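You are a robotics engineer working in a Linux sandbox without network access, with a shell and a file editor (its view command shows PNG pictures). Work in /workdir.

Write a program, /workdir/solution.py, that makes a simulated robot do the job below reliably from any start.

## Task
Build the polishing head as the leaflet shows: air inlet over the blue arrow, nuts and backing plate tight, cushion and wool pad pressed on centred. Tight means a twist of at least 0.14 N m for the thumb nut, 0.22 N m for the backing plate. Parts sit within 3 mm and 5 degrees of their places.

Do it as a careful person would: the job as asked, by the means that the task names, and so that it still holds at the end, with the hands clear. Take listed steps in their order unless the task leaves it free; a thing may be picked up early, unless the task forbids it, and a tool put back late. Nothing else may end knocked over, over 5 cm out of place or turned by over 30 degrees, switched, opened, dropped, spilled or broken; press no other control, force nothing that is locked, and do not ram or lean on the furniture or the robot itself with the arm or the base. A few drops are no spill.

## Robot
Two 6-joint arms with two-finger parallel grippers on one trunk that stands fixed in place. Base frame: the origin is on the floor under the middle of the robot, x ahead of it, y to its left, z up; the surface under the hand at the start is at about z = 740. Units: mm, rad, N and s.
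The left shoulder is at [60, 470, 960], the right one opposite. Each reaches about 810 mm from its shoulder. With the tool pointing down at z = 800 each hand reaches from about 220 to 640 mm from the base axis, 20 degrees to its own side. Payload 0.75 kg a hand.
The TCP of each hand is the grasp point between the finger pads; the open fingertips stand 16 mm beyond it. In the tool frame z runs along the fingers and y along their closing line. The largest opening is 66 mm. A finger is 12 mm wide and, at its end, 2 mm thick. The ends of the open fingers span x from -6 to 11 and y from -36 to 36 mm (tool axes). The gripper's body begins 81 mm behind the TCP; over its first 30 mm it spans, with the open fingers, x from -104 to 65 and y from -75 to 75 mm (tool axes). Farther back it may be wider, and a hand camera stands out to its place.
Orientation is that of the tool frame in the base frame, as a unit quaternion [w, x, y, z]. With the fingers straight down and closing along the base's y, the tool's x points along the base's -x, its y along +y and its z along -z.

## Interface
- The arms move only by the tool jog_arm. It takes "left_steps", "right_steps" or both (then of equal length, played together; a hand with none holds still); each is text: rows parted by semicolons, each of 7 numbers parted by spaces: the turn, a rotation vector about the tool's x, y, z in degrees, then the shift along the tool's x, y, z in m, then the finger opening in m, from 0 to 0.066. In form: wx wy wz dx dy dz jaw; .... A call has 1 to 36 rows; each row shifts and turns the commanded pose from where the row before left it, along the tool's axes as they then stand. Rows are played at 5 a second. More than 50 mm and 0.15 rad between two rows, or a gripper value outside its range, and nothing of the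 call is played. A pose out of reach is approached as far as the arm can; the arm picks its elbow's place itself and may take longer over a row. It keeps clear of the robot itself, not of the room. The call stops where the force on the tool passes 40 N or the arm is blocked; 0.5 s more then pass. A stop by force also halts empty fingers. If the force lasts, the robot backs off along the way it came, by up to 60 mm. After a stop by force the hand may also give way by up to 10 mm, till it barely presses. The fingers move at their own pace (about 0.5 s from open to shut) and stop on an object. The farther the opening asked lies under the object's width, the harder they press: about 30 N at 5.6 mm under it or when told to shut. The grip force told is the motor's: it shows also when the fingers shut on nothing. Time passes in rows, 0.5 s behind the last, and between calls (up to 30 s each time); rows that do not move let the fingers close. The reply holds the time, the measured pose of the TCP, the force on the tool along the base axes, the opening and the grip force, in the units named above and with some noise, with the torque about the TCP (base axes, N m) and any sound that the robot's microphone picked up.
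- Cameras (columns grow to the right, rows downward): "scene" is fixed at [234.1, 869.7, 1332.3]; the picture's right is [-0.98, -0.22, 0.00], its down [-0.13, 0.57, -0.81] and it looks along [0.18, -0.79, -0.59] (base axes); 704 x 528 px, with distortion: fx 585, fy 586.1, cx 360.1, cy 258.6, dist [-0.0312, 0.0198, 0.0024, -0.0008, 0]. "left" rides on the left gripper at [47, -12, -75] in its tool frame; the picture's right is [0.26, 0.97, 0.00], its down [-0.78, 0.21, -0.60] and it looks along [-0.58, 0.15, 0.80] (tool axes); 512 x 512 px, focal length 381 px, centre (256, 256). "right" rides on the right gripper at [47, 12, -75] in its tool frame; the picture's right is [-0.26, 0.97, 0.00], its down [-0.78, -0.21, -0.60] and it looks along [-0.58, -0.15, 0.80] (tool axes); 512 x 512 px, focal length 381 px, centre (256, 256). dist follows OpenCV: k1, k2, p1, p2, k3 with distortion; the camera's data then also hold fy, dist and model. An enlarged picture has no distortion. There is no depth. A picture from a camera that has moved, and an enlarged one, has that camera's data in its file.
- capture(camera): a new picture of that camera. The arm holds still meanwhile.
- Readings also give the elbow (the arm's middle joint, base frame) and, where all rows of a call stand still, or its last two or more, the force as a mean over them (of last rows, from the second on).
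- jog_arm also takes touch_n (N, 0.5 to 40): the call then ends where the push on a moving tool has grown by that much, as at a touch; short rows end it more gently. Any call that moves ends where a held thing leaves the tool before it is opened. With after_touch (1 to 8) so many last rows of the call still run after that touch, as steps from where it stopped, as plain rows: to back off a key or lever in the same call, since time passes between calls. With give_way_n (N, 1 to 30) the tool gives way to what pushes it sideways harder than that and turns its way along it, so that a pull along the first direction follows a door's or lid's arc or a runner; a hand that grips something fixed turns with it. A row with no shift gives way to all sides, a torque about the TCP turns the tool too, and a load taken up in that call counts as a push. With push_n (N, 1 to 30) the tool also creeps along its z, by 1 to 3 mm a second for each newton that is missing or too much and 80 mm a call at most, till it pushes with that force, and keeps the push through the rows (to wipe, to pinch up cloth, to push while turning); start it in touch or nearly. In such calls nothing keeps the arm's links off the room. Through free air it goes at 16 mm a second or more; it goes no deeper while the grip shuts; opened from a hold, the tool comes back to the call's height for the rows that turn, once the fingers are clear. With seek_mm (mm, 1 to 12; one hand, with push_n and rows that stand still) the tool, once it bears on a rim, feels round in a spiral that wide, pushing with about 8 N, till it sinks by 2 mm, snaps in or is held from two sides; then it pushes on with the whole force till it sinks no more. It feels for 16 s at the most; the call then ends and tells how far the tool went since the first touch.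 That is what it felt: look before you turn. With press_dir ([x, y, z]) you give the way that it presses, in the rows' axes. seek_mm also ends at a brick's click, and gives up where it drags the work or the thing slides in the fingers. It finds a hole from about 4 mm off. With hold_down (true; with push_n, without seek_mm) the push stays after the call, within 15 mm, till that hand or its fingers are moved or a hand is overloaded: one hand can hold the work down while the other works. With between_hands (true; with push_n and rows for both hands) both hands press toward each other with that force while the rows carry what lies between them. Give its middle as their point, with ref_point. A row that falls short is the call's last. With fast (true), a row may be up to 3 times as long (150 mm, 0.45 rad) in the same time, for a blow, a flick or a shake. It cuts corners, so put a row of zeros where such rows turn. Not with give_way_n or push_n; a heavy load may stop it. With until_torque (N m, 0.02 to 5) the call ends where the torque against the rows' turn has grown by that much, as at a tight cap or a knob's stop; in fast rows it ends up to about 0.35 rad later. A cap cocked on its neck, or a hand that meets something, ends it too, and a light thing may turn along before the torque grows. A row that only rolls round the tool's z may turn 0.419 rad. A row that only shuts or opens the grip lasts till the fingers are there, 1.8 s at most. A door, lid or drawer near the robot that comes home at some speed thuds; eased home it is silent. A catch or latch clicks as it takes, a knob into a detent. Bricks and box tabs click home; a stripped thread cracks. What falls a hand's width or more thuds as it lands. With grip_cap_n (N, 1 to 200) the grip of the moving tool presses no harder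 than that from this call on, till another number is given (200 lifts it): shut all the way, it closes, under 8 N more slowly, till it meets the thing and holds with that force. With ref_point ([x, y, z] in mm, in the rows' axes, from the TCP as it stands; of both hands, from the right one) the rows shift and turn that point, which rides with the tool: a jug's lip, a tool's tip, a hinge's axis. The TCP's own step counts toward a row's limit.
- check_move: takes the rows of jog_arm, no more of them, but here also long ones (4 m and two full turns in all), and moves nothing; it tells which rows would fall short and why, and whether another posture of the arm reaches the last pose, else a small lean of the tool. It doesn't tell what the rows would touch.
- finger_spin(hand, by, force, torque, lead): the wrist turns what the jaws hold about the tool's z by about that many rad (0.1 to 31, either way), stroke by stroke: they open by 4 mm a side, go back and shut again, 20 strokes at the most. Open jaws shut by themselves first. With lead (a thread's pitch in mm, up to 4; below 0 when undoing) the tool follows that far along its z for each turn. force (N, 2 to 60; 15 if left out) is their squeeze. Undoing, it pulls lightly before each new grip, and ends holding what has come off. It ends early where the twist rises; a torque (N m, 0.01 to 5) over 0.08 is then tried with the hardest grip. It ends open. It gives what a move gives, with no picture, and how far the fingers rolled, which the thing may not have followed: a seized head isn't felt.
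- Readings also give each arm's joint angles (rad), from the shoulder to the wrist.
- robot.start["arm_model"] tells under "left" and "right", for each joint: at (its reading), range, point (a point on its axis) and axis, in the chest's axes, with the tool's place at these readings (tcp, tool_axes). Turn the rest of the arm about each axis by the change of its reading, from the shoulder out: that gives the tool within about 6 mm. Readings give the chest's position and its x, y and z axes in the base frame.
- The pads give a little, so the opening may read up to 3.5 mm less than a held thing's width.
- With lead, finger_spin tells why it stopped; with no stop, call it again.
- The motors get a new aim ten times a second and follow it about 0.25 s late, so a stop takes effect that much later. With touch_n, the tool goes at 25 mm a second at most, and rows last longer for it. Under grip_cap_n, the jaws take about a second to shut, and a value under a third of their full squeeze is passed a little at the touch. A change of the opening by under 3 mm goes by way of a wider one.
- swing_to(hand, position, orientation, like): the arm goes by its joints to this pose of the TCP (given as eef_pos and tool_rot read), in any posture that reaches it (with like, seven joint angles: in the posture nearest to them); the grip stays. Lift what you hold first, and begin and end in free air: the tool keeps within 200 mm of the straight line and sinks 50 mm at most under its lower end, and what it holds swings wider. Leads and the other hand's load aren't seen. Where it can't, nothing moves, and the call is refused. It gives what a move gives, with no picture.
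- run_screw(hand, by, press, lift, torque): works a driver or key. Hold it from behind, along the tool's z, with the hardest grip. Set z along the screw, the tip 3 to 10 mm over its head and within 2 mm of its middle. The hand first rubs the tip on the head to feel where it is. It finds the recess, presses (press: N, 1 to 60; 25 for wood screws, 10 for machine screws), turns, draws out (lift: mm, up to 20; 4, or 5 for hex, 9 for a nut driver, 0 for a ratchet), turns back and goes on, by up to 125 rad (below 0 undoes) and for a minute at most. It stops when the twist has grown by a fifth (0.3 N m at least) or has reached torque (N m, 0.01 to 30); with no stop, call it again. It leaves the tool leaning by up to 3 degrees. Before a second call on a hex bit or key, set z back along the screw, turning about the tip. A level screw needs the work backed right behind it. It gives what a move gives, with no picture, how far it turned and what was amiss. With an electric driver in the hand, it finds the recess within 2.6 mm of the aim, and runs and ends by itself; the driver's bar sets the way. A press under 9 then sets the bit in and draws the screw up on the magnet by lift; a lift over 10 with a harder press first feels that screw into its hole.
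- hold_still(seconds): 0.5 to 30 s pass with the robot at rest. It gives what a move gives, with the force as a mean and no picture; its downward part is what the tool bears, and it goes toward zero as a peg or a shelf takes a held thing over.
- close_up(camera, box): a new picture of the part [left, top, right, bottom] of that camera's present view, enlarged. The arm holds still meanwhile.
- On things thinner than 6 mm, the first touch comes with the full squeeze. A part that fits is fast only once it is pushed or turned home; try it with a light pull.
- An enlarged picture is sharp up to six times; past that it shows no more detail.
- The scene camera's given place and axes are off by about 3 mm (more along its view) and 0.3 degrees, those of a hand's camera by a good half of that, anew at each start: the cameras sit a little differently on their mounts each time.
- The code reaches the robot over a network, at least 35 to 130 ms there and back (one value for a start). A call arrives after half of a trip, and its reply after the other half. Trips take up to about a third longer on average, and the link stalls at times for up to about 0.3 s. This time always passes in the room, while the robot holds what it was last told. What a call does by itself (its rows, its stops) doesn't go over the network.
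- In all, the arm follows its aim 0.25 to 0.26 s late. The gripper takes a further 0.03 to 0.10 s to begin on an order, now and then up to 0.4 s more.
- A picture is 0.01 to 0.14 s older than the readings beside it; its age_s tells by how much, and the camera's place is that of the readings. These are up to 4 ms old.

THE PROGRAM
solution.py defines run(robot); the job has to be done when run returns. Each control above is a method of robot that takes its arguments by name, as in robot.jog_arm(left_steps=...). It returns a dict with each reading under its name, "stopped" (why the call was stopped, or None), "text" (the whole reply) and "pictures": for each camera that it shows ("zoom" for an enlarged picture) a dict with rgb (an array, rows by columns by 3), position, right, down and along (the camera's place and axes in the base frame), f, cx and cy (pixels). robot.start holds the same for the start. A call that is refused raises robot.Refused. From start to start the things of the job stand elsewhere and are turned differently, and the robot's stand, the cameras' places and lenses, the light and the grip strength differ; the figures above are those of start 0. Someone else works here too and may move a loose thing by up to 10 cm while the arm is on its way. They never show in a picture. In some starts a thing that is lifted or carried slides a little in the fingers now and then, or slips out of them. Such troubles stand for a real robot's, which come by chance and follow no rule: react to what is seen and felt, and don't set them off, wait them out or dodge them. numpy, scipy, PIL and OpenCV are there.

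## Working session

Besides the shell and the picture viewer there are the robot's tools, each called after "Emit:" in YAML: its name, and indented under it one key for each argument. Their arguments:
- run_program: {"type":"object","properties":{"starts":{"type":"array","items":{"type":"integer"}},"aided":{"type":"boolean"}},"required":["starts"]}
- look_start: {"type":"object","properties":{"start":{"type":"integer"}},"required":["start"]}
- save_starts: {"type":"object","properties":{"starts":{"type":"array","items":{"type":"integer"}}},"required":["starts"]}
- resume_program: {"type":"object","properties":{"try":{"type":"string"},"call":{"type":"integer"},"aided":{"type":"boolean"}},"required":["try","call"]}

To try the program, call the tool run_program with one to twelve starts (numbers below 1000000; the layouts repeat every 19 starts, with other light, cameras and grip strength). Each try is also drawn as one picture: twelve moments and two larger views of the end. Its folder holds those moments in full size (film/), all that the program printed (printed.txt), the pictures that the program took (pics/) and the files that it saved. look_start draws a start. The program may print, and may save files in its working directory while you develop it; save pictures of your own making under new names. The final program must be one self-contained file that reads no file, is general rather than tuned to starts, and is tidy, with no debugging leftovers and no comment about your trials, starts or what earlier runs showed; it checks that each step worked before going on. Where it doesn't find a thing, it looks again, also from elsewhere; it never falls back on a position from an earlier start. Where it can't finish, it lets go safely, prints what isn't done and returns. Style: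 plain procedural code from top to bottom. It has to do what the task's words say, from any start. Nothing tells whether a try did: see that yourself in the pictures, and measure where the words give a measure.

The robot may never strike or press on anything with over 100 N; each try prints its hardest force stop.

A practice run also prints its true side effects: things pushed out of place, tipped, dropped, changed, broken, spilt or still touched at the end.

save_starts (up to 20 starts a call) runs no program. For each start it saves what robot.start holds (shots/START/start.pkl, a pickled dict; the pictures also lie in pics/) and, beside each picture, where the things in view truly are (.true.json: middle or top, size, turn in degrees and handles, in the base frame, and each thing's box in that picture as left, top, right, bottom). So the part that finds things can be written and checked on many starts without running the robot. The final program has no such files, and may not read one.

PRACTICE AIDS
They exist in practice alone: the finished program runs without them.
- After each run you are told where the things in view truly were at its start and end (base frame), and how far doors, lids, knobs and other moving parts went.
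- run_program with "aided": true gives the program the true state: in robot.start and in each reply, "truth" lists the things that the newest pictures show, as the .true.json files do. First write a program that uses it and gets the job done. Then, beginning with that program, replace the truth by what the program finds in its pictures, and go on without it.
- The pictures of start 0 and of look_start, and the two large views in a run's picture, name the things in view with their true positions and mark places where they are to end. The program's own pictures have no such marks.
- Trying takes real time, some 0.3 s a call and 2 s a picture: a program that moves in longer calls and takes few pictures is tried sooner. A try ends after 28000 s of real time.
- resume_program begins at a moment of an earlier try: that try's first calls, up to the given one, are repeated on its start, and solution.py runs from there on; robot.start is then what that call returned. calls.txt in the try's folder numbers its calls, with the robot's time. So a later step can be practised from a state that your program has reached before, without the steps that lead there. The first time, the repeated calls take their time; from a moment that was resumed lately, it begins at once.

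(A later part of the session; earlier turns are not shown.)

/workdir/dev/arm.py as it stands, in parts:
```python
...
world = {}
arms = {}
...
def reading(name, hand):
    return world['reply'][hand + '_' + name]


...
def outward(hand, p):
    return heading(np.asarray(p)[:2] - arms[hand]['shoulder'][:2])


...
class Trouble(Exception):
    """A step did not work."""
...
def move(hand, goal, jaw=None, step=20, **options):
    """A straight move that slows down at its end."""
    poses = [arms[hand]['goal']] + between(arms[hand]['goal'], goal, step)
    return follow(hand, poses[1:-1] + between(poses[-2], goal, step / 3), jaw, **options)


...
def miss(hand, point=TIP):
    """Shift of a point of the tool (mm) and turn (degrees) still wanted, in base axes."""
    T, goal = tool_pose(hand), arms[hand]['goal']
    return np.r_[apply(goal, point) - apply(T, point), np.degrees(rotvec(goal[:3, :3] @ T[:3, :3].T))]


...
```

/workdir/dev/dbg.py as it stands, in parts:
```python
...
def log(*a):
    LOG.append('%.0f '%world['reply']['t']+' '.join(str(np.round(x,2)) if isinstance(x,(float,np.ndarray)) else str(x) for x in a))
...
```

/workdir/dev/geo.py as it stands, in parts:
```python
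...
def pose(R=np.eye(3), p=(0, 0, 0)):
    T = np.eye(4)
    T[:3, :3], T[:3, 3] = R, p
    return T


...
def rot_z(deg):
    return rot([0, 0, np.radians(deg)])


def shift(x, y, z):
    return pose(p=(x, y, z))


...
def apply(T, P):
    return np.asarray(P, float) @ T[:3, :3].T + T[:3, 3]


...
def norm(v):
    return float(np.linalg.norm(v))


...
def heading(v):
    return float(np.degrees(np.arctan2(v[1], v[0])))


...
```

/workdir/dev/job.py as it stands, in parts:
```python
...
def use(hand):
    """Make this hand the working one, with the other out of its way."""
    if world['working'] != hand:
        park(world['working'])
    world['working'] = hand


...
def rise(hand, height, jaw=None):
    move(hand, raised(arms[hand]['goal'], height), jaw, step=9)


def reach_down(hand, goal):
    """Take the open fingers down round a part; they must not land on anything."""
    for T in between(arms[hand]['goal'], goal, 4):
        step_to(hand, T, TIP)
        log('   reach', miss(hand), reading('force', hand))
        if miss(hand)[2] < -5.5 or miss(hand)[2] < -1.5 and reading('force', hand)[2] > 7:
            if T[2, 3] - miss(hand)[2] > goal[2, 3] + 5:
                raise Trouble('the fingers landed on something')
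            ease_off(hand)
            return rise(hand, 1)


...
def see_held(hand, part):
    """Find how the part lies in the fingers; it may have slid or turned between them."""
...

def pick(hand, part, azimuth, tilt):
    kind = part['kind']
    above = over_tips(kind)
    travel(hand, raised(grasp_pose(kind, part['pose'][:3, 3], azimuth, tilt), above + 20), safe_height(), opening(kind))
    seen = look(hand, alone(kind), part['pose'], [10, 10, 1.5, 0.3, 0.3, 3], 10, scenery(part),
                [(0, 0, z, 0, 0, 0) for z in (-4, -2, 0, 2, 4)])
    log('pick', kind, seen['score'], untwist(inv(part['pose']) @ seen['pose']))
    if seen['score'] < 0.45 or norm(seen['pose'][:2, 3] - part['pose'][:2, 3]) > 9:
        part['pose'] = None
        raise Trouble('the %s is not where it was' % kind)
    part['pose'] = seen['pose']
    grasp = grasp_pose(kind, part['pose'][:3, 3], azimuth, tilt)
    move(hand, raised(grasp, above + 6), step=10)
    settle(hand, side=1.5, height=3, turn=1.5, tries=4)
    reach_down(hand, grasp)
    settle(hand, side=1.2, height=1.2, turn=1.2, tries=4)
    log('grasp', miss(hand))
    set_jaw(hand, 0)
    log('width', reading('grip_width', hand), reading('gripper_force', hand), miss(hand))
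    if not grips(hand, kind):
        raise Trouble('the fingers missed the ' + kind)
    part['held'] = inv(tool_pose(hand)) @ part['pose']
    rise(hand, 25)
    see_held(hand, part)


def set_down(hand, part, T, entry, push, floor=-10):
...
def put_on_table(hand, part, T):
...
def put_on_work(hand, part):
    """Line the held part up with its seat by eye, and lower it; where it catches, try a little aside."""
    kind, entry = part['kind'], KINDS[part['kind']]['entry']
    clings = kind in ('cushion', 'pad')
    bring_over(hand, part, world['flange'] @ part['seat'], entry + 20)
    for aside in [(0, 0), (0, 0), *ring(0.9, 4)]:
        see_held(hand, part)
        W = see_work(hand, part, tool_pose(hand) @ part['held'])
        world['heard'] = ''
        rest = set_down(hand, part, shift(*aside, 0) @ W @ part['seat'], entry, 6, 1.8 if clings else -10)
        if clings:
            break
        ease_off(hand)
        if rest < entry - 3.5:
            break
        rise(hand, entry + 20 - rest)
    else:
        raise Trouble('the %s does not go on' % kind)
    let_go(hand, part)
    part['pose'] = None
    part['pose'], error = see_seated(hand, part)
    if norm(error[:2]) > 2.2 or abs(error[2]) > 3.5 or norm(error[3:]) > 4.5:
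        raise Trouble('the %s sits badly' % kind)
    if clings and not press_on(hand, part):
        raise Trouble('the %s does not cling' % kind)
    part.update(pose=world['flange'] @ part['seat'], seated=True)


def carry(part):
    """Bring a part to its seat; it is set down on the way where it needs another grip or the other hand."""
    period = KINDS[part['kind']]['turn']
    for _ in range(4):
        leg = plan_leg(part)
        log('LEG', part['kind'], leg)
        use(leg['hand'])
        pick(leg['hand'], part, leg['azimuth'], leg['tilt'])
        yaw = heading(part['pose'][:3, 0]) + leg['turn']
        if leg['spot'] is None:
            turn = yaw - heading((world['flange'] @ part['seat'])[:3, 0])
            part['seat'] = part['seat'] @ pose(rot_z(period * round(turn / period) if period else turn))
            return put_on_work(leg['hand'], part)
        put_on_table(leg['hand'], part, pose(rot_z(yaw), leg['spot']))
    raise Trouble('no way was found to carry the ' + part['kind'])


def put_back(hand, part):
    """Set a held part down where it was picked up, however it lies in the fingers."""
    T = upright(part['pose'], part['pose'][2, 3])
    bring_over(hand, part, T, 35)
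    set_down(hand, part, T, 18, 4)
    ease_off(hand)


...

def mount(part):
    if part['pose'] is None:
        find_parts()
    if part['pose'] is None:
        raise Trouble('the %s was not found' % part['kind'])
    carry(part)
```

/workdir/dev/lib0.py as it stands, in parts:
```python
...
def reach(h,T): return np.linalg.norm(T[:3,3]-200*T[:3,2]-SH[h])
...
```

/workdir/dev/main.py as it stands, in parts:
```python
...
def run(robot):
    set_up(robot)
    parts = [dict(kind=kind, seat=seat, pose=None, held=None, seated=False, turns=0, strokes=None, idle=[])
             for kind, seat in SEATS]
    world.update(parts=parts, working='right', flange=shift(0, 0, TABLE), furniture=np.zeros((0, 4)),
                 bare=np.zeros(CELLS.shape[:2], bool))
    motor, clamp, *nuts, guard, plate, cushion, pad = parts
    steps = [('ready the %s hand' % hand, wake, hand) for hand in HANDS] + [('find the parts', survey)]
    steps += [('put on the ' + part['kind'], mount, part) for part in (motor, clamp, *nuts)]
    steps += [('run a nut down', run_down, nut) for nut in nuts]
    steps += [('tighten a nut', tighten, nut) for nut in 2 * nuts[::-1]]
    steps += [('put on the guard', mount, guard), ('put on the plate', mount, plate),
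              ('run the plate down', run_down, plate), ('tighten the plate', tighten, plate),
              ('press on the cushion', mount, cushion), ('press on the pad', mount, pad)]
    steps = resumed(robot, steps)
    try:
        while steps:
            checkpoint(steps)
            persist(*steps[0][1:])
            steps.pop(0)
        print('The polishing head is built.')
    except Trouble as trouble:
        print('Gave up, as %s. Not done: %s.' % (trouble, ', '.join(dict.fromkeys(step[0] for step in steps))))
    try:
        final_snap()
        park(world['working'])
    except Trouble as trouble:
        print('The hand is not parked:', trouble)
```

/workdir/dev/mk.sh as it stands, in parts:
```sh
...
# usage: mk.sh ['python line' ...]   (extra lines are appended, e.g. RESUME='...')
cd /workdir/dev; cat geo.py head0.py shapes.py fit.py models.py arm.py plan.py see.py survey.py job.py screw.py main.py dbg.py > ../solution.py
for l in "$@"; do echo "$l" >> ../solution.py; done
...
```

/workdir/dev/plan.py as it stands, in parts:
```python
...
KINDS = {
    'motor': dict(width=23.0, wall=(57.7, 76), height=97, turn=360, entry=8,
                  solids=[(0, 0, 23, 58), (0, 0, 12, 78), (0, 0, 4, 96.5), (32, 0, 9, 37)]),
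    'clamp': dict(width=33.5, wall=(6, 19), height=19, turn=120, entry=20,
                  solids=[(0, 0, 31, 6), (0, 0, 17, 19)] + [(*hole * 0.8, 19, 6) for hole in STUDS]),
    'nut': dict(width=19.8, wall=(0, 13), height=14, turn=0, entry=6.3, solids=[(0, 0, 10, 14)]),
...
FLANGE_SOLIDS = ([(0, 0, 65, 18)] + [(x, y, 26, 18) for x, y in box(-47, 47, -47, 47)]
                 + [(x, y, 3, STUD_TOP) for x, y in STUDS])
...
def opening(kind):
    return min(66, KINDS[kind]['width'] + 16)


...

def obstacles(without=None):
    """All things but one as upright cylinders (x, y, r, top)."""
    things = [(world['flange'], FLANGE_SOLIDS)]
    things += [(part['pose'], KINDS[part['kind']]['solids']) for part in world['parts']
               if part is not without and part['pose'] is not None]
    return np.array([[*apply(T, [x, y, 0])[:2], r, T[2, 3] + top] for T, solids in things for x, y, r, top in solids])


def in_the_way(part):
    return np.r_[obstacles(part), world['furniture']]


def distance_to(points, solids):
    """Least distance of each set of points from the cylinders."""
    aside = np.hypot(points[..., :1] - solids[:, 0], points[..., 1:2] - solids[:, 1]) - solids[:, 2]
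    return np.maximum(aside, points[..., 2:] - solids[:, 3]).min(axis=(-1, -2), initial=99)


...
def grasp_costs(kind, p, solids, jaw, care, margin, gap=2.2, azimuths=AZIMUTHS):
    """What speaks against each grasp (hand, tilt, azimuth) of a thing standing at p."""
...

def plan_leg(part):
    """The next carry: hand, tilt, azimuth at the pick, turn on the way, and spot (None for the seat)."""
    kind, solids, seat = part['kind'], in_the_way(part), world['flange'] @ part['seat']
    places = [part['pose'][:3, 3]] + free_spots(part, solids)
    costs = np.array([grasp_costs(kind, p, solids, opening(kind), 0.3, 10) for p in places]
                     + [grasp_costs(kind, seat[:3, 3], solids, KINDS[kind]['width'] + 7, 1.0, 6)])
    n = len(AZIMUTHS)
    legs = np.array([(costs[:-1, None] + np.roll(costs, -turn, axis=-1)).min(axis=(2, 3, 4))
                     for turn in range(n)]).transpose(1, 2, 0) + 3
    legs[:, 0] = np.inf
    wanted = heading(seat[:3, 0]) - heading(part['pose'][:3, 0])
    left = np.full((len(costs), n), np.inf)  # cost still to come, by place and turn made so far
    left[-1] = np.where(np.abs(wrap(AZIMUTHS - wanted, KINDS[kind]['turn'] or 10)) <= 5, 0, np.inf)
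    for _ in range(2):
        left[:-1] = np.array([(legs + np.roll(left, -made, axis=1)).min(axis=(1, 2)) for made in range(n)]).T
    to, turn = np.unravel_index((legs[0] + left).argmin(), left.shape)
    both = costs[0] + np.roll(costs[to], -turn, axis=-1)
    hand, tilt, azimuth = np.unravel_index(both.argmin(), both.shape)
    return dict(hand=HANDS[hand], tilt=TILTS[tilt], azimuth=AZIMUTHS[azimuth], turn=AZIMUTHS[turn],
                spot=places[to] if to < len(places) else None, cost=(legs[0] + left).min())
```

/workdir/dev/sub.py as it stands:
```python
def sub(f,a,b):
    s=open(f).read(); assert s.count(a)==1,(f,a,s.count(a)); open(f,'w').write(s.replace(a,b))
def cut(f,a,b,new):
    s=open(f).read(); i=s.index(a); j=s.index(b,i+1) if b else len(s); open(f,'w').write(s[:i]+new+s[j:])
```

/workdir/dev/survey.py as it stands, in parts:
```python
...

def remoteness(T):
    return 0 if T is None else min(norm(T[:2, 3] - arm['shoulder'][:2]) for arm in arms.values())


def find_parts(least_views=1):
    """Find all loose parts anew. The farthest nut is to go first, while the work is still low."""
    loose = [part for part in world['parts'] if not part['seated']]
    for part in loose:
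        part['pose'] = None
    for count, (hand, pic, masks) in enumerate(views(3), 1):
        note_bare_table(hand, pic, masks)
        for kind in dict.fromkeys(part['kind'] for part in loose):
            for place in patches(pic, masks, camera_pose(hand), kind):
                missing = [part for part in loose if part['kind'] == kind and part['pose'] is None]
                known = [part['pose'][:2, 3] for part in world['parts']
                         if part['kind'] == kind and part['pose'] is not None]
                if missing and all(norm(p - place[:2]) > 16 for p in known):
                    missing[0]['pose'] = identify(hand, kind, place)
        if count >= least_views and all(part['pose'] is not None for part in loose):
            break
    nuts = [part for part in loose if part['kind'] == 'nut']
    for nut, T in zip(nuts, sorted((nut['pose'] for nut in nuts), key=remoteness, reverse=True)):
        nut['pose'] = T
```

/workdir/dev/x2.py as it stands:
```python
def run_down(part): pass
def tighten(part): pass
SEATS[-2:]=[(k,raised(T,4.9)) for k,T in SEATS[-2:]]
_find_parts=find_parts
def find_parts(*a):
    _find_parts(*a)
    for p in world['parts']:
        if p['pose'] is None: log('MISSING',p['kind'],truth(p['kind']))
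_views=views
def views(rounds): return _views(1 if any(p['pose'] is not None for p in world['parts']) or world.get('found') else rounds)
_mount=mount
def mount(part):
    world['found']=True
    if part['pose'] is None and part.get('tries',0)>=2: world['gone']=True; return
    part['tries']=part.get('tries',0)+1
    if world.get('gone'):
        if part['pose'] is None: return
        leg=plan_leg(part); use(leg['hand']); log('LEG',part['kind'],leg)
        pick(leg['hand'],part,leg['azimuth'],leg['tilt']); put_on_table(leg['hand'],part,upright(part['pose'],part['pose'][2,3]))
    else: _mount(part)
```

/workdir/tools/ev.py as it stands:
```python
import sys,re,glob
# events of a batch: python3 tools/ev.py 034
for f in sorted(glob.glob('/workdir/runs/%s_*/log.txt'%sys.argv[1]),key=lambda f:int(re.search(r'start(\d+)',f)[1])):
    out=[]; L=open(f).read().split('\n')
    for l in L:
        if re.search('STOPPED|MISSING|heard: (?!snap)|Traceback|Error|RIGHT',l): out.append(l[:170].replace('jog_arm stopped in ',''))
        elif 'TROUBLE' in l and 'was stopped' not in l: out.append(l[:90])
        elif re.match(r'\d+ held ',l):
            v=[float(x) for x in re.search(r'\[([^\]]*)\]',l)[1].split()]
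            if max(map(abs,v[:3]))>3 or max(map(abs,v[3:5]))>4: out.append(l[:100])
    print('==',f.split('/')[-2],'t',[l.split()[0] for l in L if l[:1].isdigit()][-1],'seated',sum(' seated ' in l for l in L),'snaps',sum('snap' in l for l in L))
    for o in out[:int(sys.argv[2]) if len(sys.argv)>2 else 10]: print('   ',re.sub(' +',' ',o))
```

```bash
cd /workdir/dev; python3 - <<'E'
from sub import *
sub('job.py',"if miss(hand)[2] < -5.5 or miss(hand)[2] < -1.5 and reading('force', hand)[2] > 7:","if miss(hand)[2] < -9 or miss(hand)[2] < -1.5 and reading('force', hand)[2] > 7:")
sub('job.py',"if norm(error[:2]) > 2.2 or abs(error[2]) > 3.5","if norm(error[:2]) > (2.2 if clings else 3.5) or abs(error[2]) > 3.5")
sub('job.py','''def pick(hand, part, azimuth, tilt):''','''def draw_in(hand, part):
    """At arm's length the shoulder can't raise a heavy part, so first draw it in just over the table."""
    p, solids = part['pose'][:3, 3], in_the_way(part) * [1, 1, 1, 9]
    excess = norm(p[:2] - arms[hand]['shoulder'][:2]) - 635
    if excess > 0:
        ways = [rot_z(outward(hand, p) + aside) @ [-excess / np.cos(np.radians(aside)), 0, 0]
                for aside in sorted(range(-60, 61, 10), key=abs)]
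        way = max(ways, key=lambda way: min(distance_to(np.linspace(p + way / 2, p + way, 6), solids), 55))
        move(hand, shift(*way) @ arms[hand]['goal'], step=5)
        part['pose'] = shift(*way) @ part['pose']


def pick(hand, part, azimuth, tilt):''')
sub('job.py','''    rise(hand, 25)
    see_held(hand, part)''','''    rise(hand, 25)
    if kind == 'motor':
        draw_in(hand, part)
    see_held(hand, part)''')
sub('plan.py','''def obstacles(without=None):
    """All things but one as upright cylinders (x, y, r, top)."""
    things = [(world['flange'], FLANGE_SOLIDS)]
    things += [(part['pose'], KINDS[part['kind']]['solids']) for part in world['parts']
               if part is not without and part['pose'] is not None]
    return np.array([[*apply(T, [x, y, 0])[:2], r, T[2, 3] + top] for T, solids in things for x, y, r, top in solids])
''','''def cylinders(things):
    """Upright cylinders (x, y, r, top) round these (pose, solids) pairs."""
    return np.array([[*apply(T, [x, y, 0])[:2], r, T[2, 3] + top] for T, solids in things for x, y, r, top in solids])


def obstacles(without=None):
    others = [part for part in world['parts'] if part is not without and part['pose'] is not None]
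    return cylinders([(world['flange'], FLANGE_SOLIDS)] + [(part['pose'], KINDS[part['kind']]['solids']) for part in others])
''')
sub('plan.py','''def plan_leg(part):
    """The next carry: hand, tilt, azimuth at the pick, turn on the way, and spot (None for the seat)."""''','''def gets_shut_in(part, earlier):
    """Whether the earlier parts, once they are mounted, will make this one hard to pick up."""
    kind, solids = part['kind'], in_the_way(part)
    head = cylinders([(world['flange'] @ other['seat'], KINDS[other['kind']]['solids']) for other in earlier])
    now, later = [grasp_costs(kind, part['pose'][:3, 3], around, opening(kind), 0.3, 10).min()
                  for around in (solids, np.r_[solids, head])]
    log('shut in?', kind, now, later)
    return later > now + 2.5


def plan_leg(part, aside=False):
    """The next carry: hand, tilt, azimuth at the pick, turn on the way, and spot (None for the seat)."""''')
sub('plan.py','''    legs[:, 0] = np.inf
''','''    legs[:, 0] = np.inf
    if aside:
        legs[0, -1] = np.inf
''')
cut('job.py','def carry(part):','def put_back','''def carry(part, aside=False):
    """Take a part one leg further: to its seat, or to the table where it needs another grip or the other hand."""
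    if part['pose'] is None:
        find_parts()
    if part['pose'] is None:
        raise Trouble('the %s was not found' % part['kind'])
    leg, period = plan_leg(part, aside), KINDS[part['kind']]['turn']
    log('LEG', part['kind'], leg)
    use(leg['hand'])
    pick(leg['hand'], part, leg['azimuth'], leg['tilt'])
    yaw = heading(part['pose'][:3, 0]) + leg['turn']
    if leg['spot'] is not None:
        return put_on_table(leg['hand'], part, pose(rot_z(yaw), leg['spot']))
    turn = yaw - heading((world['flange'] @ part['seat'])[:3, 0])
    part['seat'] = part['seat'] @ pose(rot_z(period * round(turn / period) if period else turn))
    put_on_work(leg['hand'], part)


def make_room():
    """Move the parts that the head would shut in to where they are easy to reach."""
    for k, part in enumerate(world['parts']):
        if k and part['pose'] is not None and gets_shut_in(part, world['parts'][:k]):
            carry(part, aside=True)


def mount(part):
    for _ in range(4):
        carry(part)
        if part['seated']:
            return
    raise Trouble('no way was found to carry the ' + part['kind'])


''')
cut('job.py','''

def mount(part):
    if part['pose'] is None:''',None,'')
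cut('survey.py','def remoteness','def find_parts','')
sub('survey.py',' The farthest nut is to go first, while the work is still low.','')
cut('survey.py','''            break
    nuts =''',None,'''            return
''')
sub('main.py',"+ [('find the parts', survey)]","+ [('find the parts', survey), ('make room', make_room)]")
E
tail -5 job.py; ./mk.sh "$(cat x2.py)"
```

```text
            if arms[hand]['jaw'] == 0 and reading('grip_width', hand) > 3:
                set_jaw(hand, min(66, reading('grip_width', hand) + 9))
            return rise(hand, max(0, safe_height() - apply(tool_pose(hand), TIP)[2]))
        except Trouble as trouble:
            print('While backing off:', trouble)
```

Emit:
run_program:
  starts: [16,22,26,31,32,33,34,35,36,37,41,46]
  aided: true

```text
start 16: the program ran to its end; ended at 976 s after 806 calls; force stops 1, the hardest at 40 N; side effects: none; picture: runs/036_start16/film.png
truly, at the start (base frame, mm): air motor middle [640.0, 243.0, 788.0], turned -134.0 degrees; clamp flange middle [526.0, 147.0, 749.0], turned -84.0 degrees; splash guard middle [645.0, 99.0, 748.0], turned -122.0 degrees; thumb nut middle [407.0, 49.0, 747.0], turned -70.0 degrees; thumb nut middle [381.0, -287.0, 747.0], turned -37.0 degrees; thumb nut middle [400.0, -171.0, 747.0], turned 105.0 degrees; backing plate middle [502.0, 44.0, 755.0], turned -101.0 degrees; foam cushion middle [491.0, -336.0, 746.0], turned -63.0 degrees; small wool pad middle [508.0, -242.0, 749.0], turned 80.0 degrees; mounting flange middle [490.0, -80.0, 786.0], turned -90.0 degrees; leaflet middle [796.0, -179.0, 873.0], turned -83.0 degrees
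truly, at the end (base frame, mm): air motor middle [482.0, -79.0, 799.0], turned -89.0 degrees; clamp flange middle [500.0, -80.0, 818.0], turned -90.0 degrees; splash guard middle [490.0, -80.0, 837.0], turned -101.0 degrees; thumb nut middle [470.0, -114.0, 828.0], turned -91.0 degrees; thumb nut middle [530.0, -80.0, 828.0], turned 33.0 degrees; thumb nut middle [470.0, -45.0, 828.0], turned 114.0 degrees; backing plate middle [491.0, -79.0, 852.0], turned -101.0 degrees; foam cushion middle [491.0, -79.0, 873.0], turned -63.0 degrees; small wool pad middle [491.0, -79.0, 888.0], turned 90.0 degrees; dome tweeter middle [350.0, 935.0, 756.0], turned -90.0 degrees; screw block middle [545.0, 860.0, 751.0], turned -90.0 degrees
Setback: the left arm was stopped: stopped in row 18 (left hand): the force on the tool passed its limit at 40 N (the readings are from after the stop); the commanded pose is now the measured one
Setback: the clamp is not in the fingers
While backing off: the right arm was stopped: stopped in row 1 (right hand): the held thing left the tool; the commanded pose is now the measured one
The polishing head is built.

start 22: the program ran to its end; ended at 676 s after 535 calls; force stops 0; side effects: none; picture: runs/036_start22/film.png
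truly, at the start (base frame, mm): air motor middle [626.0, 87.0, 788.0], turned 156.0 degrees; clamp flange middle [377.0, 371.0, 749.0], turned 93.0 degrees; splash guard middle [741.0, 380.0, 748.0], turned 34.0 degrees; thumb nut middle [456.0, -220.0, 747.0], turned 58.0 degrees; thumb nut middle [391.0, 292.0, 747.0], turned -108.0 degrees; thumb nut middle [298.0, -46.0, 747.0], turned -2.0 degrees; backing plate middle [608.0, 282.0, 755.0], turned 94.0 degrees; foam cushion middle [522.0, -67.0, 746.0], turned -112.0 degrees; small wool pad middle [538.0, -182.0, 749.0], turned 85.0 degrees; mounting flange middle [490.0, 120.0, 786.0], turned -90.0 degrees
truly, at the end (base frame, mm): air motor middle [633.0, 184.0, 788.0], turned 156.0 degrees; clamp flange middle [378.0, 370.0, 749.0], turned 94.0 degrees; splash guard middle [741.0, 377.0, 748.0], turned 34.0 degrees; thumb nut middle [457.0, -220.0, 747.0], turned 59.0 degrees; thumb nut middle [392.0, 291.0, 747.0], turned -107.0 degrees; thumb nut middle [300.0, -47.0, 747.0], turned -1.0 degrees; backing plate middle [607.0, 280.0, 755.0], turned 94.0 degrees; foam cushion middle [522.0, -65.0, 746.0], turned -113.0 degrees; small wool pad middle [538.0, -182.0, 749.0], turned 86.0 degrees
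Setback: the left arm was stopped: stopped in row 7 (left hand): the arm was blocked; the commanded pose is now the measured one
Setback: the motor was not found
The polishing head is built.

start 26: the program ran to its end; ended at 901 s after 706 calls; force stops 0; side effects: none; picture: runs/036_start26/film.png
truly, at the start (base frame, mm): air motor middle [440.0, 247.0, 788.0], turned 129.0 degrees; clamp flange middle [457.0, 417.0, 749.0], turned 75.0 degrees; splash guard middle [578.0, 407.0, 748.0], turned 177.0 degrees; thumb nut middle [310.0, 237.0, 747.0], turned 85.0 degrees; thumb nut middle [522.0, -54.0, 747.0], turned -7.0 degrees; thumb nut middle [588.0, -19.0, 747.0], turned 50.0 degrees; backing plate middle [401.0, -34.0, 755.0], turned -35.0 degrees; foam cushion middle [618.0, 55.0, 746.0], turned 177.0 degrees; small wool pad middle [567.0, -179.0, 749.0], turned 89.0 degrees; mounting flange middle [490.0, 120.0, 786.0], turned -90.0 degrees
truly, at the end (base frame, mm): air motor middle [481.0, 120.0, 799.0], turned -90.0 degrees; clamp flange middle [485.0, 129.0, 818.0], turned 30.0 degrees; splash guard middle [490.0, 121.0, 837.0], turned 128.0 degrees; thumb nut middle [530.0, 121.0, 828.0], turned 171.0 degrees; thumb nut middle [470.0, 155.0, 828.0], turned 33.0 degrees; thumb nut middle [470.0, 86.0, 828.0], turned 48.0 degrees; backing plate middle [490.0, 120.0, 852.0], turned -14.0 degrees; foam cushion middle [490.0, 120.0, 873.0], turned -74.0 degrees; small wool pad middle [490.0, 120.0, 888.0], turned 138.0 degrees
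Setback: the cushion is not where it was
The polishing head is built.

start 31: the program ran to its end; ended at 831 s after 662 calls; force stops 0; side effects: none; picture: runs/036_start31/film.png
truly, at the start (base frame, mm): air motor middle [333.0, 81.0, 788.0], turned -42.0 degrees; clamp flange middle [666.0, 339.0, 749.0], turned -150.0 degrees; splash guard middle [355.0, 404.0, 748.0], turned -145.0 degrees; thumb nut middle [363.0, 5.0, 747.0], turned 129.0 degrees; thumb nut middle [440.0, -97.0, 747.0], turned 71.0 degrees; thumb nut middle [405.0, -178.0, 747.0], turned 74.0 degrees; backing plate middle [504.0, 213.0, 755.0], turned 168.0 degrees; foam cushion middle [629.0, 105.0, 746.0], turned 160.0 degrees; small wool pad middle [562.0, -169.0, 749.0], turned -99.0 degrees; mounting flange middle [490.0, 70.0, 786.0], turned -90.0 degrees
truly, at the end (base frame, mm): air motor middle [482.0, 70.0, 799.0], turned -89.0 degrees; clamp flange middle [485.0, 62.0, 818.0], turned 150.0 degrees; splash guard middle [490.0, 70.0, 837.0], turned 74.0 degrees; thumb nut middle [530.0, 71.0, 828.0], turned 150.0 degrees; thumb nut middle [470.0, 105.0, 828.0], turned 104.0 degrees; thumb nut middle [470.0, 36.0, 828.0], turned 14.0 degrees; backing plate middle [490.0, 70.0, 852.0], turned 156.0 degrees; foam cushion middle [490.0, 70.0, 873.0], turned 166.0 degrees; small wool pad middle [490.0, 70.0, 888.0], turned -49.0 degrees
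The polishing head is built.

start 32: the program ran to its end; ended at 880 s after 659 calls; force stops 0; side effects: none; picture: runs/036_start32/film.png
truly, at the start (base frame, mm): air motor middle [425.0, 283.0, 788.0], turned 91.0 degrees; clamp flange middle [549.0, 404.0, 749.0], turned -23.0 degrees; splash guard middle [553.0, 254.0, 748.0], turned -134.0 degrees; thumb nut middle [658.0, -145.0, 747.0], turned -26.0 degrees; thumb nut middle [385.0, -157.0, 747.0], turned -148.0 degrees; thumb nut middle [514.0, -246.0, 747.0], turned 1.0 degrees; backing plate middle [454.0, 202.0, 755.0], turned 159.0 degrees; foam cushion middle [519.0, -126.0, 746.0], turned 70.0 degrees; small wool pad middle [515.0, -384.0, 749.0], turned 8.0 degrees; mounting flange middle [490.0, 20.0, 786.0], turned -90.0 degrees; leaflet middle [788.0, 135.0, 873.0], turned -82.0 degrees
truly, at the end (base frame, mm): air motor middle [482.0, 21.0, 799.0], turned -90.0 degrees; clamp flange middle [500.0, 21.0, 818.0], turned -90.0 degrees; splash guard middle [491.0, 21.0, 837.0], turned 166.0 degrees; thumb nut middle [471.0, -14.0, 828.0], turned -21.0 degrees; thumb nut middle [530.0, 21.0, 828.0], turned -98.0 degrees; thumb nut middle [470.0, 55.0, 828.0], turned 42.0 degrees; backing plate middle [491.0, 21.0, 852.0], turned -161.0 degrees; foam cushion middle [491.0, 21.0, 873.0], turned 40.0 degrees; small wool pad middle [491.0, 21.0, 888.0], turned 118.0 degrees
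Setback: the nut is not where it was
The polishing head is built.

start 33: the program ran to its end; ended at 1000 s after 746 calls; force stops 0; side effects: none; picture: runs/036_start33/film.png
truly, at the start (base frame, mm): air motor middle [355.0, 127.0, 788.0], turned 169.0 degrees; clamp flange middle [427.0, 315.0, 749.0], turned -34.0 degrees; splash guard middle [593.0, 197.0, 748.0], turned 115.0 degrees; thumb nut middle [380.0, -31.0, 747.0], turned -80.0 degrees; thumb nut middle [570.0, -93.0, 747.0], turned 14.0 degrees; thumb nut middle [573.0, -39.0, 747.0], turned 148.0 degrees; backing plate middle [551.0, -184.0, 755.0], turned 60.0 degrees; foam cushion middle [448.0, -328.0, 746.0], turned 177.0 degrees; small wool pad middle [612.0, -284.0, 749.0], turned 167.0 degrees; mounting flange middle [490.0, 70.0, 786.0], turned -90.0 degrees; leaflet middle [773.0, -17.0, 873.0], turned -89.0 degrees
truly, at the end (base frame, mm): air motor middle [482.0, 70.0, 799.0], turned -90.0 degrees; clamp flange middle [500.0, 70.0, 818.0], turned -90.0 degrees; splash guard middle [490.0, 70.0, 837.0], turned 85.0 degrees; thumb nut middle [470.0, 105.0, 828.0], turned -60.0 degrees; thumb nut middle [470.0, 35.0, 828.0], turned 52.0 degrees; thumb nut middle [530.0, 70.0, 828.0], turned 111.0 degrees; backing plate middle [490.0, 70.0, 852.0], turned 111.0 degrees; foam cushion middle [490.0, 70.0, 873.0], turned -122.0 degrees; small wool pad middle [490.0, 70.0, 888.0], turned -133.0 degrees
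Setback: the nut is not where it was
The polishing head is built.

start 34: the program ran to its end; ended at 778 s after 627 calls; force stops 0; side effects: none; picture: runs/036_start34/film.png
truly, at the start (base frame, mm): air motor middle [481.0, 286.0, 788.0], turned 107.0 degrees; clamp flange middle [507.0, 424.0, 749.0], turned 8.0 degrees; splash guard middle [339.0, 175.0, 748.0], turned -178.0 degrees; thumb nut middle [396.0, 3.0, 747.0], turned 110.0 degrees; thumb nut middle [396.0, -44.0, 747.0], turned -150.0 degrees; thumb nut middle [608.0, 238.0, 747.0], turned 170.0 degrees; backing plate middle [376.0, 77.0, 755.0], turned 143.0 degrees; foam cushion middle [616.0, 159.0, 746.0], turned -70.0 degrees; small wool pad middle [515.0, -151.0, 749.0], turned -75.0 degrees; mounting flange middle [490.0, 120.0, 786.0], turned -90.0 degrees
truly, at the end (base frame, mm): air motor middle [482.0, 120.0, 799.0], turned -91.0 degrees; clamp flange middle [485.0, 128.0, 818.0], turned 30.0 degrees; splash guard middle [490.0, 120.0, 837.0], turned 175.0 degrees; thumb nut middle [530.0, 120.0, 828.0], turned 118.0 degrees; thumb nut middle [471.0, 155.0, 828.0], turned -131.0 degrees; thumb nut middle [470.0, 85.0, 828.0], turned 154.0 degrees; backing plate middle [490.0, 119.0, 852.0], turned 153.0 degrees; foam cushion middle [490.0, 119.0, 873.0], turned -89.0 degrees; small wool pad middle [490.0, 119.0, 888.0], turned -44.0 degrees
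Setback: the clamp is not where it was
The polishing head is built.

start 35: the program ran to its end; ended at 910 s after 762 calls; force stops 0; side effects: none; picture: runs/036_start35/film.png
truly, at the start (base frame, mm): air motor middle [640.0, 243.0, 788.0], turned -134.0 degrees; clamp flange middle [526.0, 147.0, 749.0], turned -84.0 degrees; splash guard middle [645.0, 99.0, 748.0], turned -122.0 degrees; thumb nut middle [407.0, 49.0, 747.0], turned -70.0 degrees; thumb nut middle [381.0, -287.0, 747.0], turned -37.0 degrees; thumb nut middle [400.0, -171.0, 747.0], turned 105.0 degrees; backing plate middle [502.0, 44.0, 755.0], turned -101.0 degrees; foam cushion middle [491.0, -336.0, 746.0], turned -63.0 degrees; small wool pad middle [508.0, -242.0, 749.0], turned 80.0 degrees; mounting flange middle [490.0, -80.0, 786.0], turned -90.0 degrees
truly, at the end (base frame, mm): air motor middle [481.0, -79.0, 799.0], turned -92.0 degrees; clamp flange middle [500.0, -80.0, 818.0], turned -90.0 degrees; splash guard middle [490.0, -80.0, 837.0], turned -101.0 degrees; thumb nut middle [530.0, -80.0, 828.0], turned -103.0 degrees; thumb nut middle [470.0, -115.0, 828.0], turned -29.0 degrees; thumb nut middle [470.0, -45.0, 828.0], turned 104.0 degrees; backing plate middle [490.0, -80.0, 852.0], turned -101.0 degrees; foam cushion middle [490.0, -80.0, 873.0], turned -63.0 degrees; small wool pad middle [490.0, -80.0, 888.0], turned 95.0 degrees
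Setback: the left arm was stopped: stopped in row 19 (left hand): the arm was blocked; the commanded pose is now the measured one
The polishing head is built.

start 36: the program ran to its end; ended at 799 s after 649 calls; force stops 0; side effects: none; picture: runs/036_start36/film.png
truly, at the start (base frame, mm): air motor middle [348.0, 99.0, 788.0], turned 120.0 degrees; clamp flange middle [474.0, 386.0, 749.0], turned 79.0 degrees; splash guard middle [612.0, 419.0, 748.0], turned 64.0 degrees; thumb nut middle [587.0, 321.0, 747.0], turned 63.0 degrees; thumb nut middle [553.0, 56.0, 747.0], turned -66.0 degrees; thumb nut middle [541.0, -62.0, 747.0], turned -139.0 degrees; backing plate middle [492.0, 42.0, 755.0], turned 178.0 degrees; foam cushion middle [618.0, 75.0, 746.0], turned 122.0 degrees; small wool pad middle [491.0, -238.0, 749.0], turned -50.0 degrees; mounting flange middle [490.0, 170.0, 786.0], turned -90.0 degrees; leaflet middle [796.0, 177.0, 873.0], turned -90.0 degrees
truly, at the end (base frame, mm): air motor middle [482.0, 170.0, 799.0], turned -90.0 degrees; clamp flange middle [485.0, 179.0, 818.0], turned 30.0 degrees; splash guard middle [491.0, 170.0, 837.0], turned 74.0 degrees; thumb nut middle [531.0, 170.0, 828.0], turned 51.0 degrees; thumb nut middle [471.0, 204.0, 828.0], turned -67.0 degrees; thumb nut middle [471.0, 135.0, 828.0], turned -100.0 degrees; backing plate middle [491.0, 170.0, 852.0], turned -170.0 degrees; foam cushion middle [491.0, 170.0, 873.0], turned 163.0 degrees; small wool pad middle [491.0, 170.0, 888.0], turned 11.0 degrees; test amplifier middle [555.0, -885.0, 790.0], turned -90.0 degrees
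The polishing head is built.

start 37: the program ran to its end; ended at 1157 s after 972 calls; force stops 0; side effects: none; picture: runs/036_start37/film.png
truly, at the start (base frame, mm): air motor middle [365.0, 410.0, 788.0], turned -66.0 degrees; clamp flange middle [542.0, 497.0, 749.0], turned 9.0 degrees; splash guard middle [539.0, 304.0, 748.0], turned -7.0 degrees; thumb nut middle [636.0, -93.0, 747.0], turned -114.0 degrees; thumb nut middle [534.0, -106.0, 747.0], turned -135.0 degrees; thumb nut middle [607.0, -223.0, 747.0], turned 63.0 degrees; backing plate middle [484.0, 30.0, 755.0], turned 8.0 degrees; foam cushion middle [375.0, 47.0, 746.0], turned -172.0 degrees; small wool pad middle [531.0, -177.0, 749.0], turned -14.0 degrees; mounting flange middle [490.0, 170.0, 786.0], turned -90.0 degrees; leaflet middle [789.0, 182.0, 873.0], turned -97.0 degrees
truly, at the end (base frame, mm): air motor middle [482.0, 170.0, 799.0], turned -90.0 degrees; clamp flange middle [486.0, 179.0, 818.0], turned 30.0 degrees; splash guard middle [491.0, 171.0, 837.0], turned -47.0 degrees; thumb nut middle [470.0, 204.0, 828.0], turned -103.0 degrees; thumb nut middle [530.0, 170.0, 828.0], turned -100.0 degrees; thumb nut middle [471.0, 135.0, 828.0], turned 123.0 degrees; backing plate middle [491.0, 170.0, 852.0], turned 27.0 degrees; foam cushion middle [491.0, 170.0, 873.0], turned -152.0 degrees; small wool pad middle [492.0, 170.0, 888.0], turned 111.0 degrees; test amplifier middle [555.0, -885.0, 790.0], turned -90.0 degrees
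Setback: the left arm was stopped: stopped in row 5 (left hand): the held thing left the tool; the commanded pose is now the measured one
Setback: the right arm was stopped: stopped in row 12 (right hand): the held thing left the tool; the commanded pose is now the measured one
Setback: the pad does not cling
Setback: the pad does not cling
Setback: the pad does not cling
Setback: the pad does not cling
Gave up, as the pad does not cling. Not done: press on the pad.

start 41: the program ran to its end; ended at 677 s after 525 calls; force stops 0; side effects: none; picture: runs/036_start41/film.png
truly, at the start (base frame, mm): air motor middle [626.0, 87.0, 788.0], turned 156.0 degrees; clamp flange middle [377.0, 371.0, 749.0], turned 93.0 degrees; splash guard middle [741.0, 380.0, 748.0], turned 34.0 degrees; thumb nut middle [456.0, -220.0, 747.0], turned 58.0 degrees; thumb nut middle [391.0, 292.0, 747.0], turned -108.0 degrees; thumb nut middle [298.0, -46.0, 747.0], turned -2.0 degrees; backing plate middle [608.0, 282.0, 755.0], turned 94.0 degrees; foam cushion middle [522.0, -67.0, 746.0], turned -112.0 degrees; small wool pad middle [538.0, -182.0, 749.0], turned 85.0 degrees; mounting flange middle [490.0, 120.0, 786.0], turned -90.0 degrees
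truly, at the end (base frame, mm): air motor middle [636.0, 183.0, 788.0], turned 156.0 degrees; clamp flange middle [377.0, 369.0, 749.0], turned 93.0 degrees; splash guard middle [740.0, 379.0, 748.0], turned 34.0 degrees; thumb nut middle [455.0, -220.0, 747.0], turned 58.0 degrees; thumb nut middle [392.0, 291.0, 747.0], turned -106.0 degrees; thumb nut middle [299.0, -47.0, 747.0], turned -1.0 degrees; backing plate middle [604.0, 283.0, 755.0], turned 93.0 degrees; foam cushion middle [523.0, -66.0, 746.0], turned -113.0 degrees; small wool pad middle [537.0, -181.0, 749.0], turned 86.0 degrees
Setback: the left arm was stopped: stopped in row 7 (left hand): the arm was blocked; the commanded pose is now the measured one
Setback: the motor was not found
The polishing head is built.

start 46: the program ran to its end; ended at 963 s after 789 calls; force stops 0; side effects: none; picture: runs/036_start46/film.png
truly, at the start (base frame, mm): air motor middle [590.0, -59.0, 788.0], turned 145.0 degrees; clamp flange middle [663.0, 388.0, 749.0], turned -121.0 degrees; splash guard middle [345.0, 72.0, 748.0], turned 84.0 degrees; thumb nut middle [484.0, -111.0, 747.0], turned -125.0 degrees; thumb nut middle [493.0, -180.0, 747.0], turned 84.0 degrees; thumb nut middle [628.0, -203.0, 747.0], turned -68.0 degrees; backing plate middle [534.0, 209.0, 755.0], turned 155.0 degrees; foam cushion middle [405.0, -37.0, 746.0], turned -15.0 degrees; small wool pad middle [303.0, -102.0, 749.0], turned 108.0 degrees; mounting flange middle [490.0, 70.0, 786.0], turned -90.0 degrees
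truly, at the end (base frame, mm): air motor middle [482.0, 70.0, 799.0], turned -90.0 degrees; clamp flange middle [486.0, 61.0, 818.0], turned 150.0 degrees; splash guard middle [490.0, 70.0, 837.0], turned 134.0 degrees; thumb nut middle [471.0, 104.0, 828.0], turned -83.0 degrees; thumb nut middle [470.0, 35.0, 828.0], turned -55.0 degrees; backing plate middle [491.0, 70.0, 852.0], turned 144.0 degrees; foam cushion middle [491.0, 70.0, 873.0], turned 24.0 degrees; small wool pad middle [491.0, 70.0, 888.0], turned 138.0 degrees
Setback: the motor is not in the fingers
The polishing head is built.
```

```bash
cd /workdir; ls; ls dev; wc -l dev/*.py; ls runs | tail -15
```

```text
__pycache__
dev
dev_bak_0045
dev_bak_0300
pics
runs
shots
solution.py
start0
tools
arm.py
arm_old.py
dbg.py
e1.py
e10.py
e11.py
e12.py
e13.py
e14.py
e15.py
e16.py
e2.py
e3.py
e4.py
e5.py
e6.py
e7.py
e8.py
e9.py
e_common.py
fit.py
geo.py
head0.py
job.py
kin0.py
lib0.py
main.py
mk.sh
models.py
models0.py
models1.py
off.py
plan.py
plantest.py
screw.py
see.py
shapes.py
sub.py
survey.py
vis.py
x1.py
x2.py
x3.py
   285 dev/arm.py
   247 dev/arm_old.py
    66 dev/dbg.py
    19 dev/e1.py
    27 dev/e10.py
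    11 dev/e11.py
    24 dev/e12.py
    17 dev/e13.py
    18 dev/e14.py
    15 dev/e15.py
    17 dev/e16.py
    28 dev/e2.py
    49 dev/e3.py
    12 dev/e4.py
    12 dev/e5.py
    28 dev/e6.py
    11 dev/e7.py
    21 dev/e8.py
    20 dev/e9.py
    20 dev/e_common.py
   183 dev/fit.py
    75 dev/geo.py
     4 dev/head0.py
   286 dev/job.py
    13 dev/kin0.py
    42 dev/lib0.py
    51 dev/main.py
   129 dev/models.py
    27 dev/models0.py
    57 dev/models1.py
    17 dev/off.py
   156 dev/plan.py
    19 dev/plantest.py
    74 dev/screw.py
   116 dev/see.py
    58 dev/shapes.py
     4 dev/sub.py
   125 dev/survey.py
    60 dev/vis.py
     8 dev/x1.py
    20 dev/x2.py
    10 dev/x3.py
  2481 total
034_start29
034_start30
035_start22
036_start16
036_start22
036_start26
036_start31
036_start32
036_start33
036_start34
036_start35
036_start36
036_start37
036_start41
036_start46
```

```bash
cd /workdir; python3 tools/ev.py 036 | cut -c1-220 | head -150
```

```text
== 036_start16 t 966 seated 9 snaps 2
    209 STOPPED row 18 (left hand): the force on the tool passed its limit at 40 | 22.3 [591.94 201.82 858.99]
    463 TROUBLE the clamp is not in the fingers
    465 STOPPED row 1 (right hand): the held thing left the tool; the commanded | 0.0 [324.87 -0.03 776.47]
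== 036_start22 t 667 seated 0 snaps 0
    214 STOPPED row 7 (left hand): the arm was blocked; the commanded pose is no | 21.8 [618.57 175.89 806.42]
    313 MISSING motor [([633.0, 184.0, 788.0], {'yaw': 156.0, 'tilt': 0, 'foot_top_z': [740.0, 837.0]})]
    313 TROUBLE the motor was not found
    515 held guard 0.97 57.0 [-0.85 3.23 -0.2 -0.15 -0.07 0.09]
== 036_start26 t 891 seated 9 snaps 2
    188 TROUBLE the cushion is not where it was
== 036_start31 t 822 seated 9 snaps 2
    212 held motor 0.65 22.4 [ 0.99 0.04 5.05 -0.12 -0.05 0.39]
    441 held nut 0.67 18.0 [ 1.43 -0.51 5.88 0.98 1.02 -0.07]
    673 held cushion 0.94 50.3 [ 2.36 -0.05 3.68 0.22 -0.06 -0.16]
== 036_start32 t 869 seated 9 snaps 2
    341 TROUBLE the nut is not where it was
== 036_start33 t 990 seated 9 snaps 2
    443 TROUBLE the nut is not where it was
== 036_start34 t 768 seated 9 snaps 2
    263 TROUBLE the clamp is not where it was
    366 held nut 0.9 19.0 [ 0.02 -1.02 3.37 -0.12 0.08 0.02]
== 036_start35 t 901 seated 9 snaps 2
    202 STOPPED row 19 (left hand): the arm was blocked; the commanded pose is n | 22.3 [584.73 194.12 858.46]
    707 held guard 0.92 57.0 [-3.04 -1.69 0.22 0.15 -0.79 -0.07]
    813 held cushion 0.94 50.4 [-0.47 -4.1 -0.94 0.06 -0.28 0.01]
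== 036_start36 t 790 seated 9 snaps 2
== 036_start37 t 1149 seated 12 snaps 1
    251 STOPPED row 5 (left hand): the held thing left the tool; the commanded p | 0.1 [546.97 484.28 773.19]
    897 STOPPED row 12 (right hand): the held thing left the tool; the commanded | 0.0 [318.09 -1.66 847.46]
    897 SOUND heard: thud, thud
    975 TROUBLE the pad does not cling
    1031 TROUBLE the pad does not cling
    1088 TROUBLE the pad does not cling
    1149 TROUBLE the pad does not cling
== 036_start41 t 667 seated 0 snaps 0
    221 STOPPED row 7 (left hand): the arm was blocked; the commanded pose is no | 22.4 [619.57 176.79 803.84]
    314 MISSING motor [([636.0, 183.0, 788.0], {'yaw': 156.0, 'tilt': 0, 'foot_top_z': [740.0, 837.0]})]
    314 TROUBLE the motor was not found
== 036_start46 t 954 seated 9 snaps 2
    197 TROUBLE the motor is not in the fingers
    718 held nut 0.57 18.4 [-0.29 -0.07 0.79 -0.7 4.62 0.44]
```

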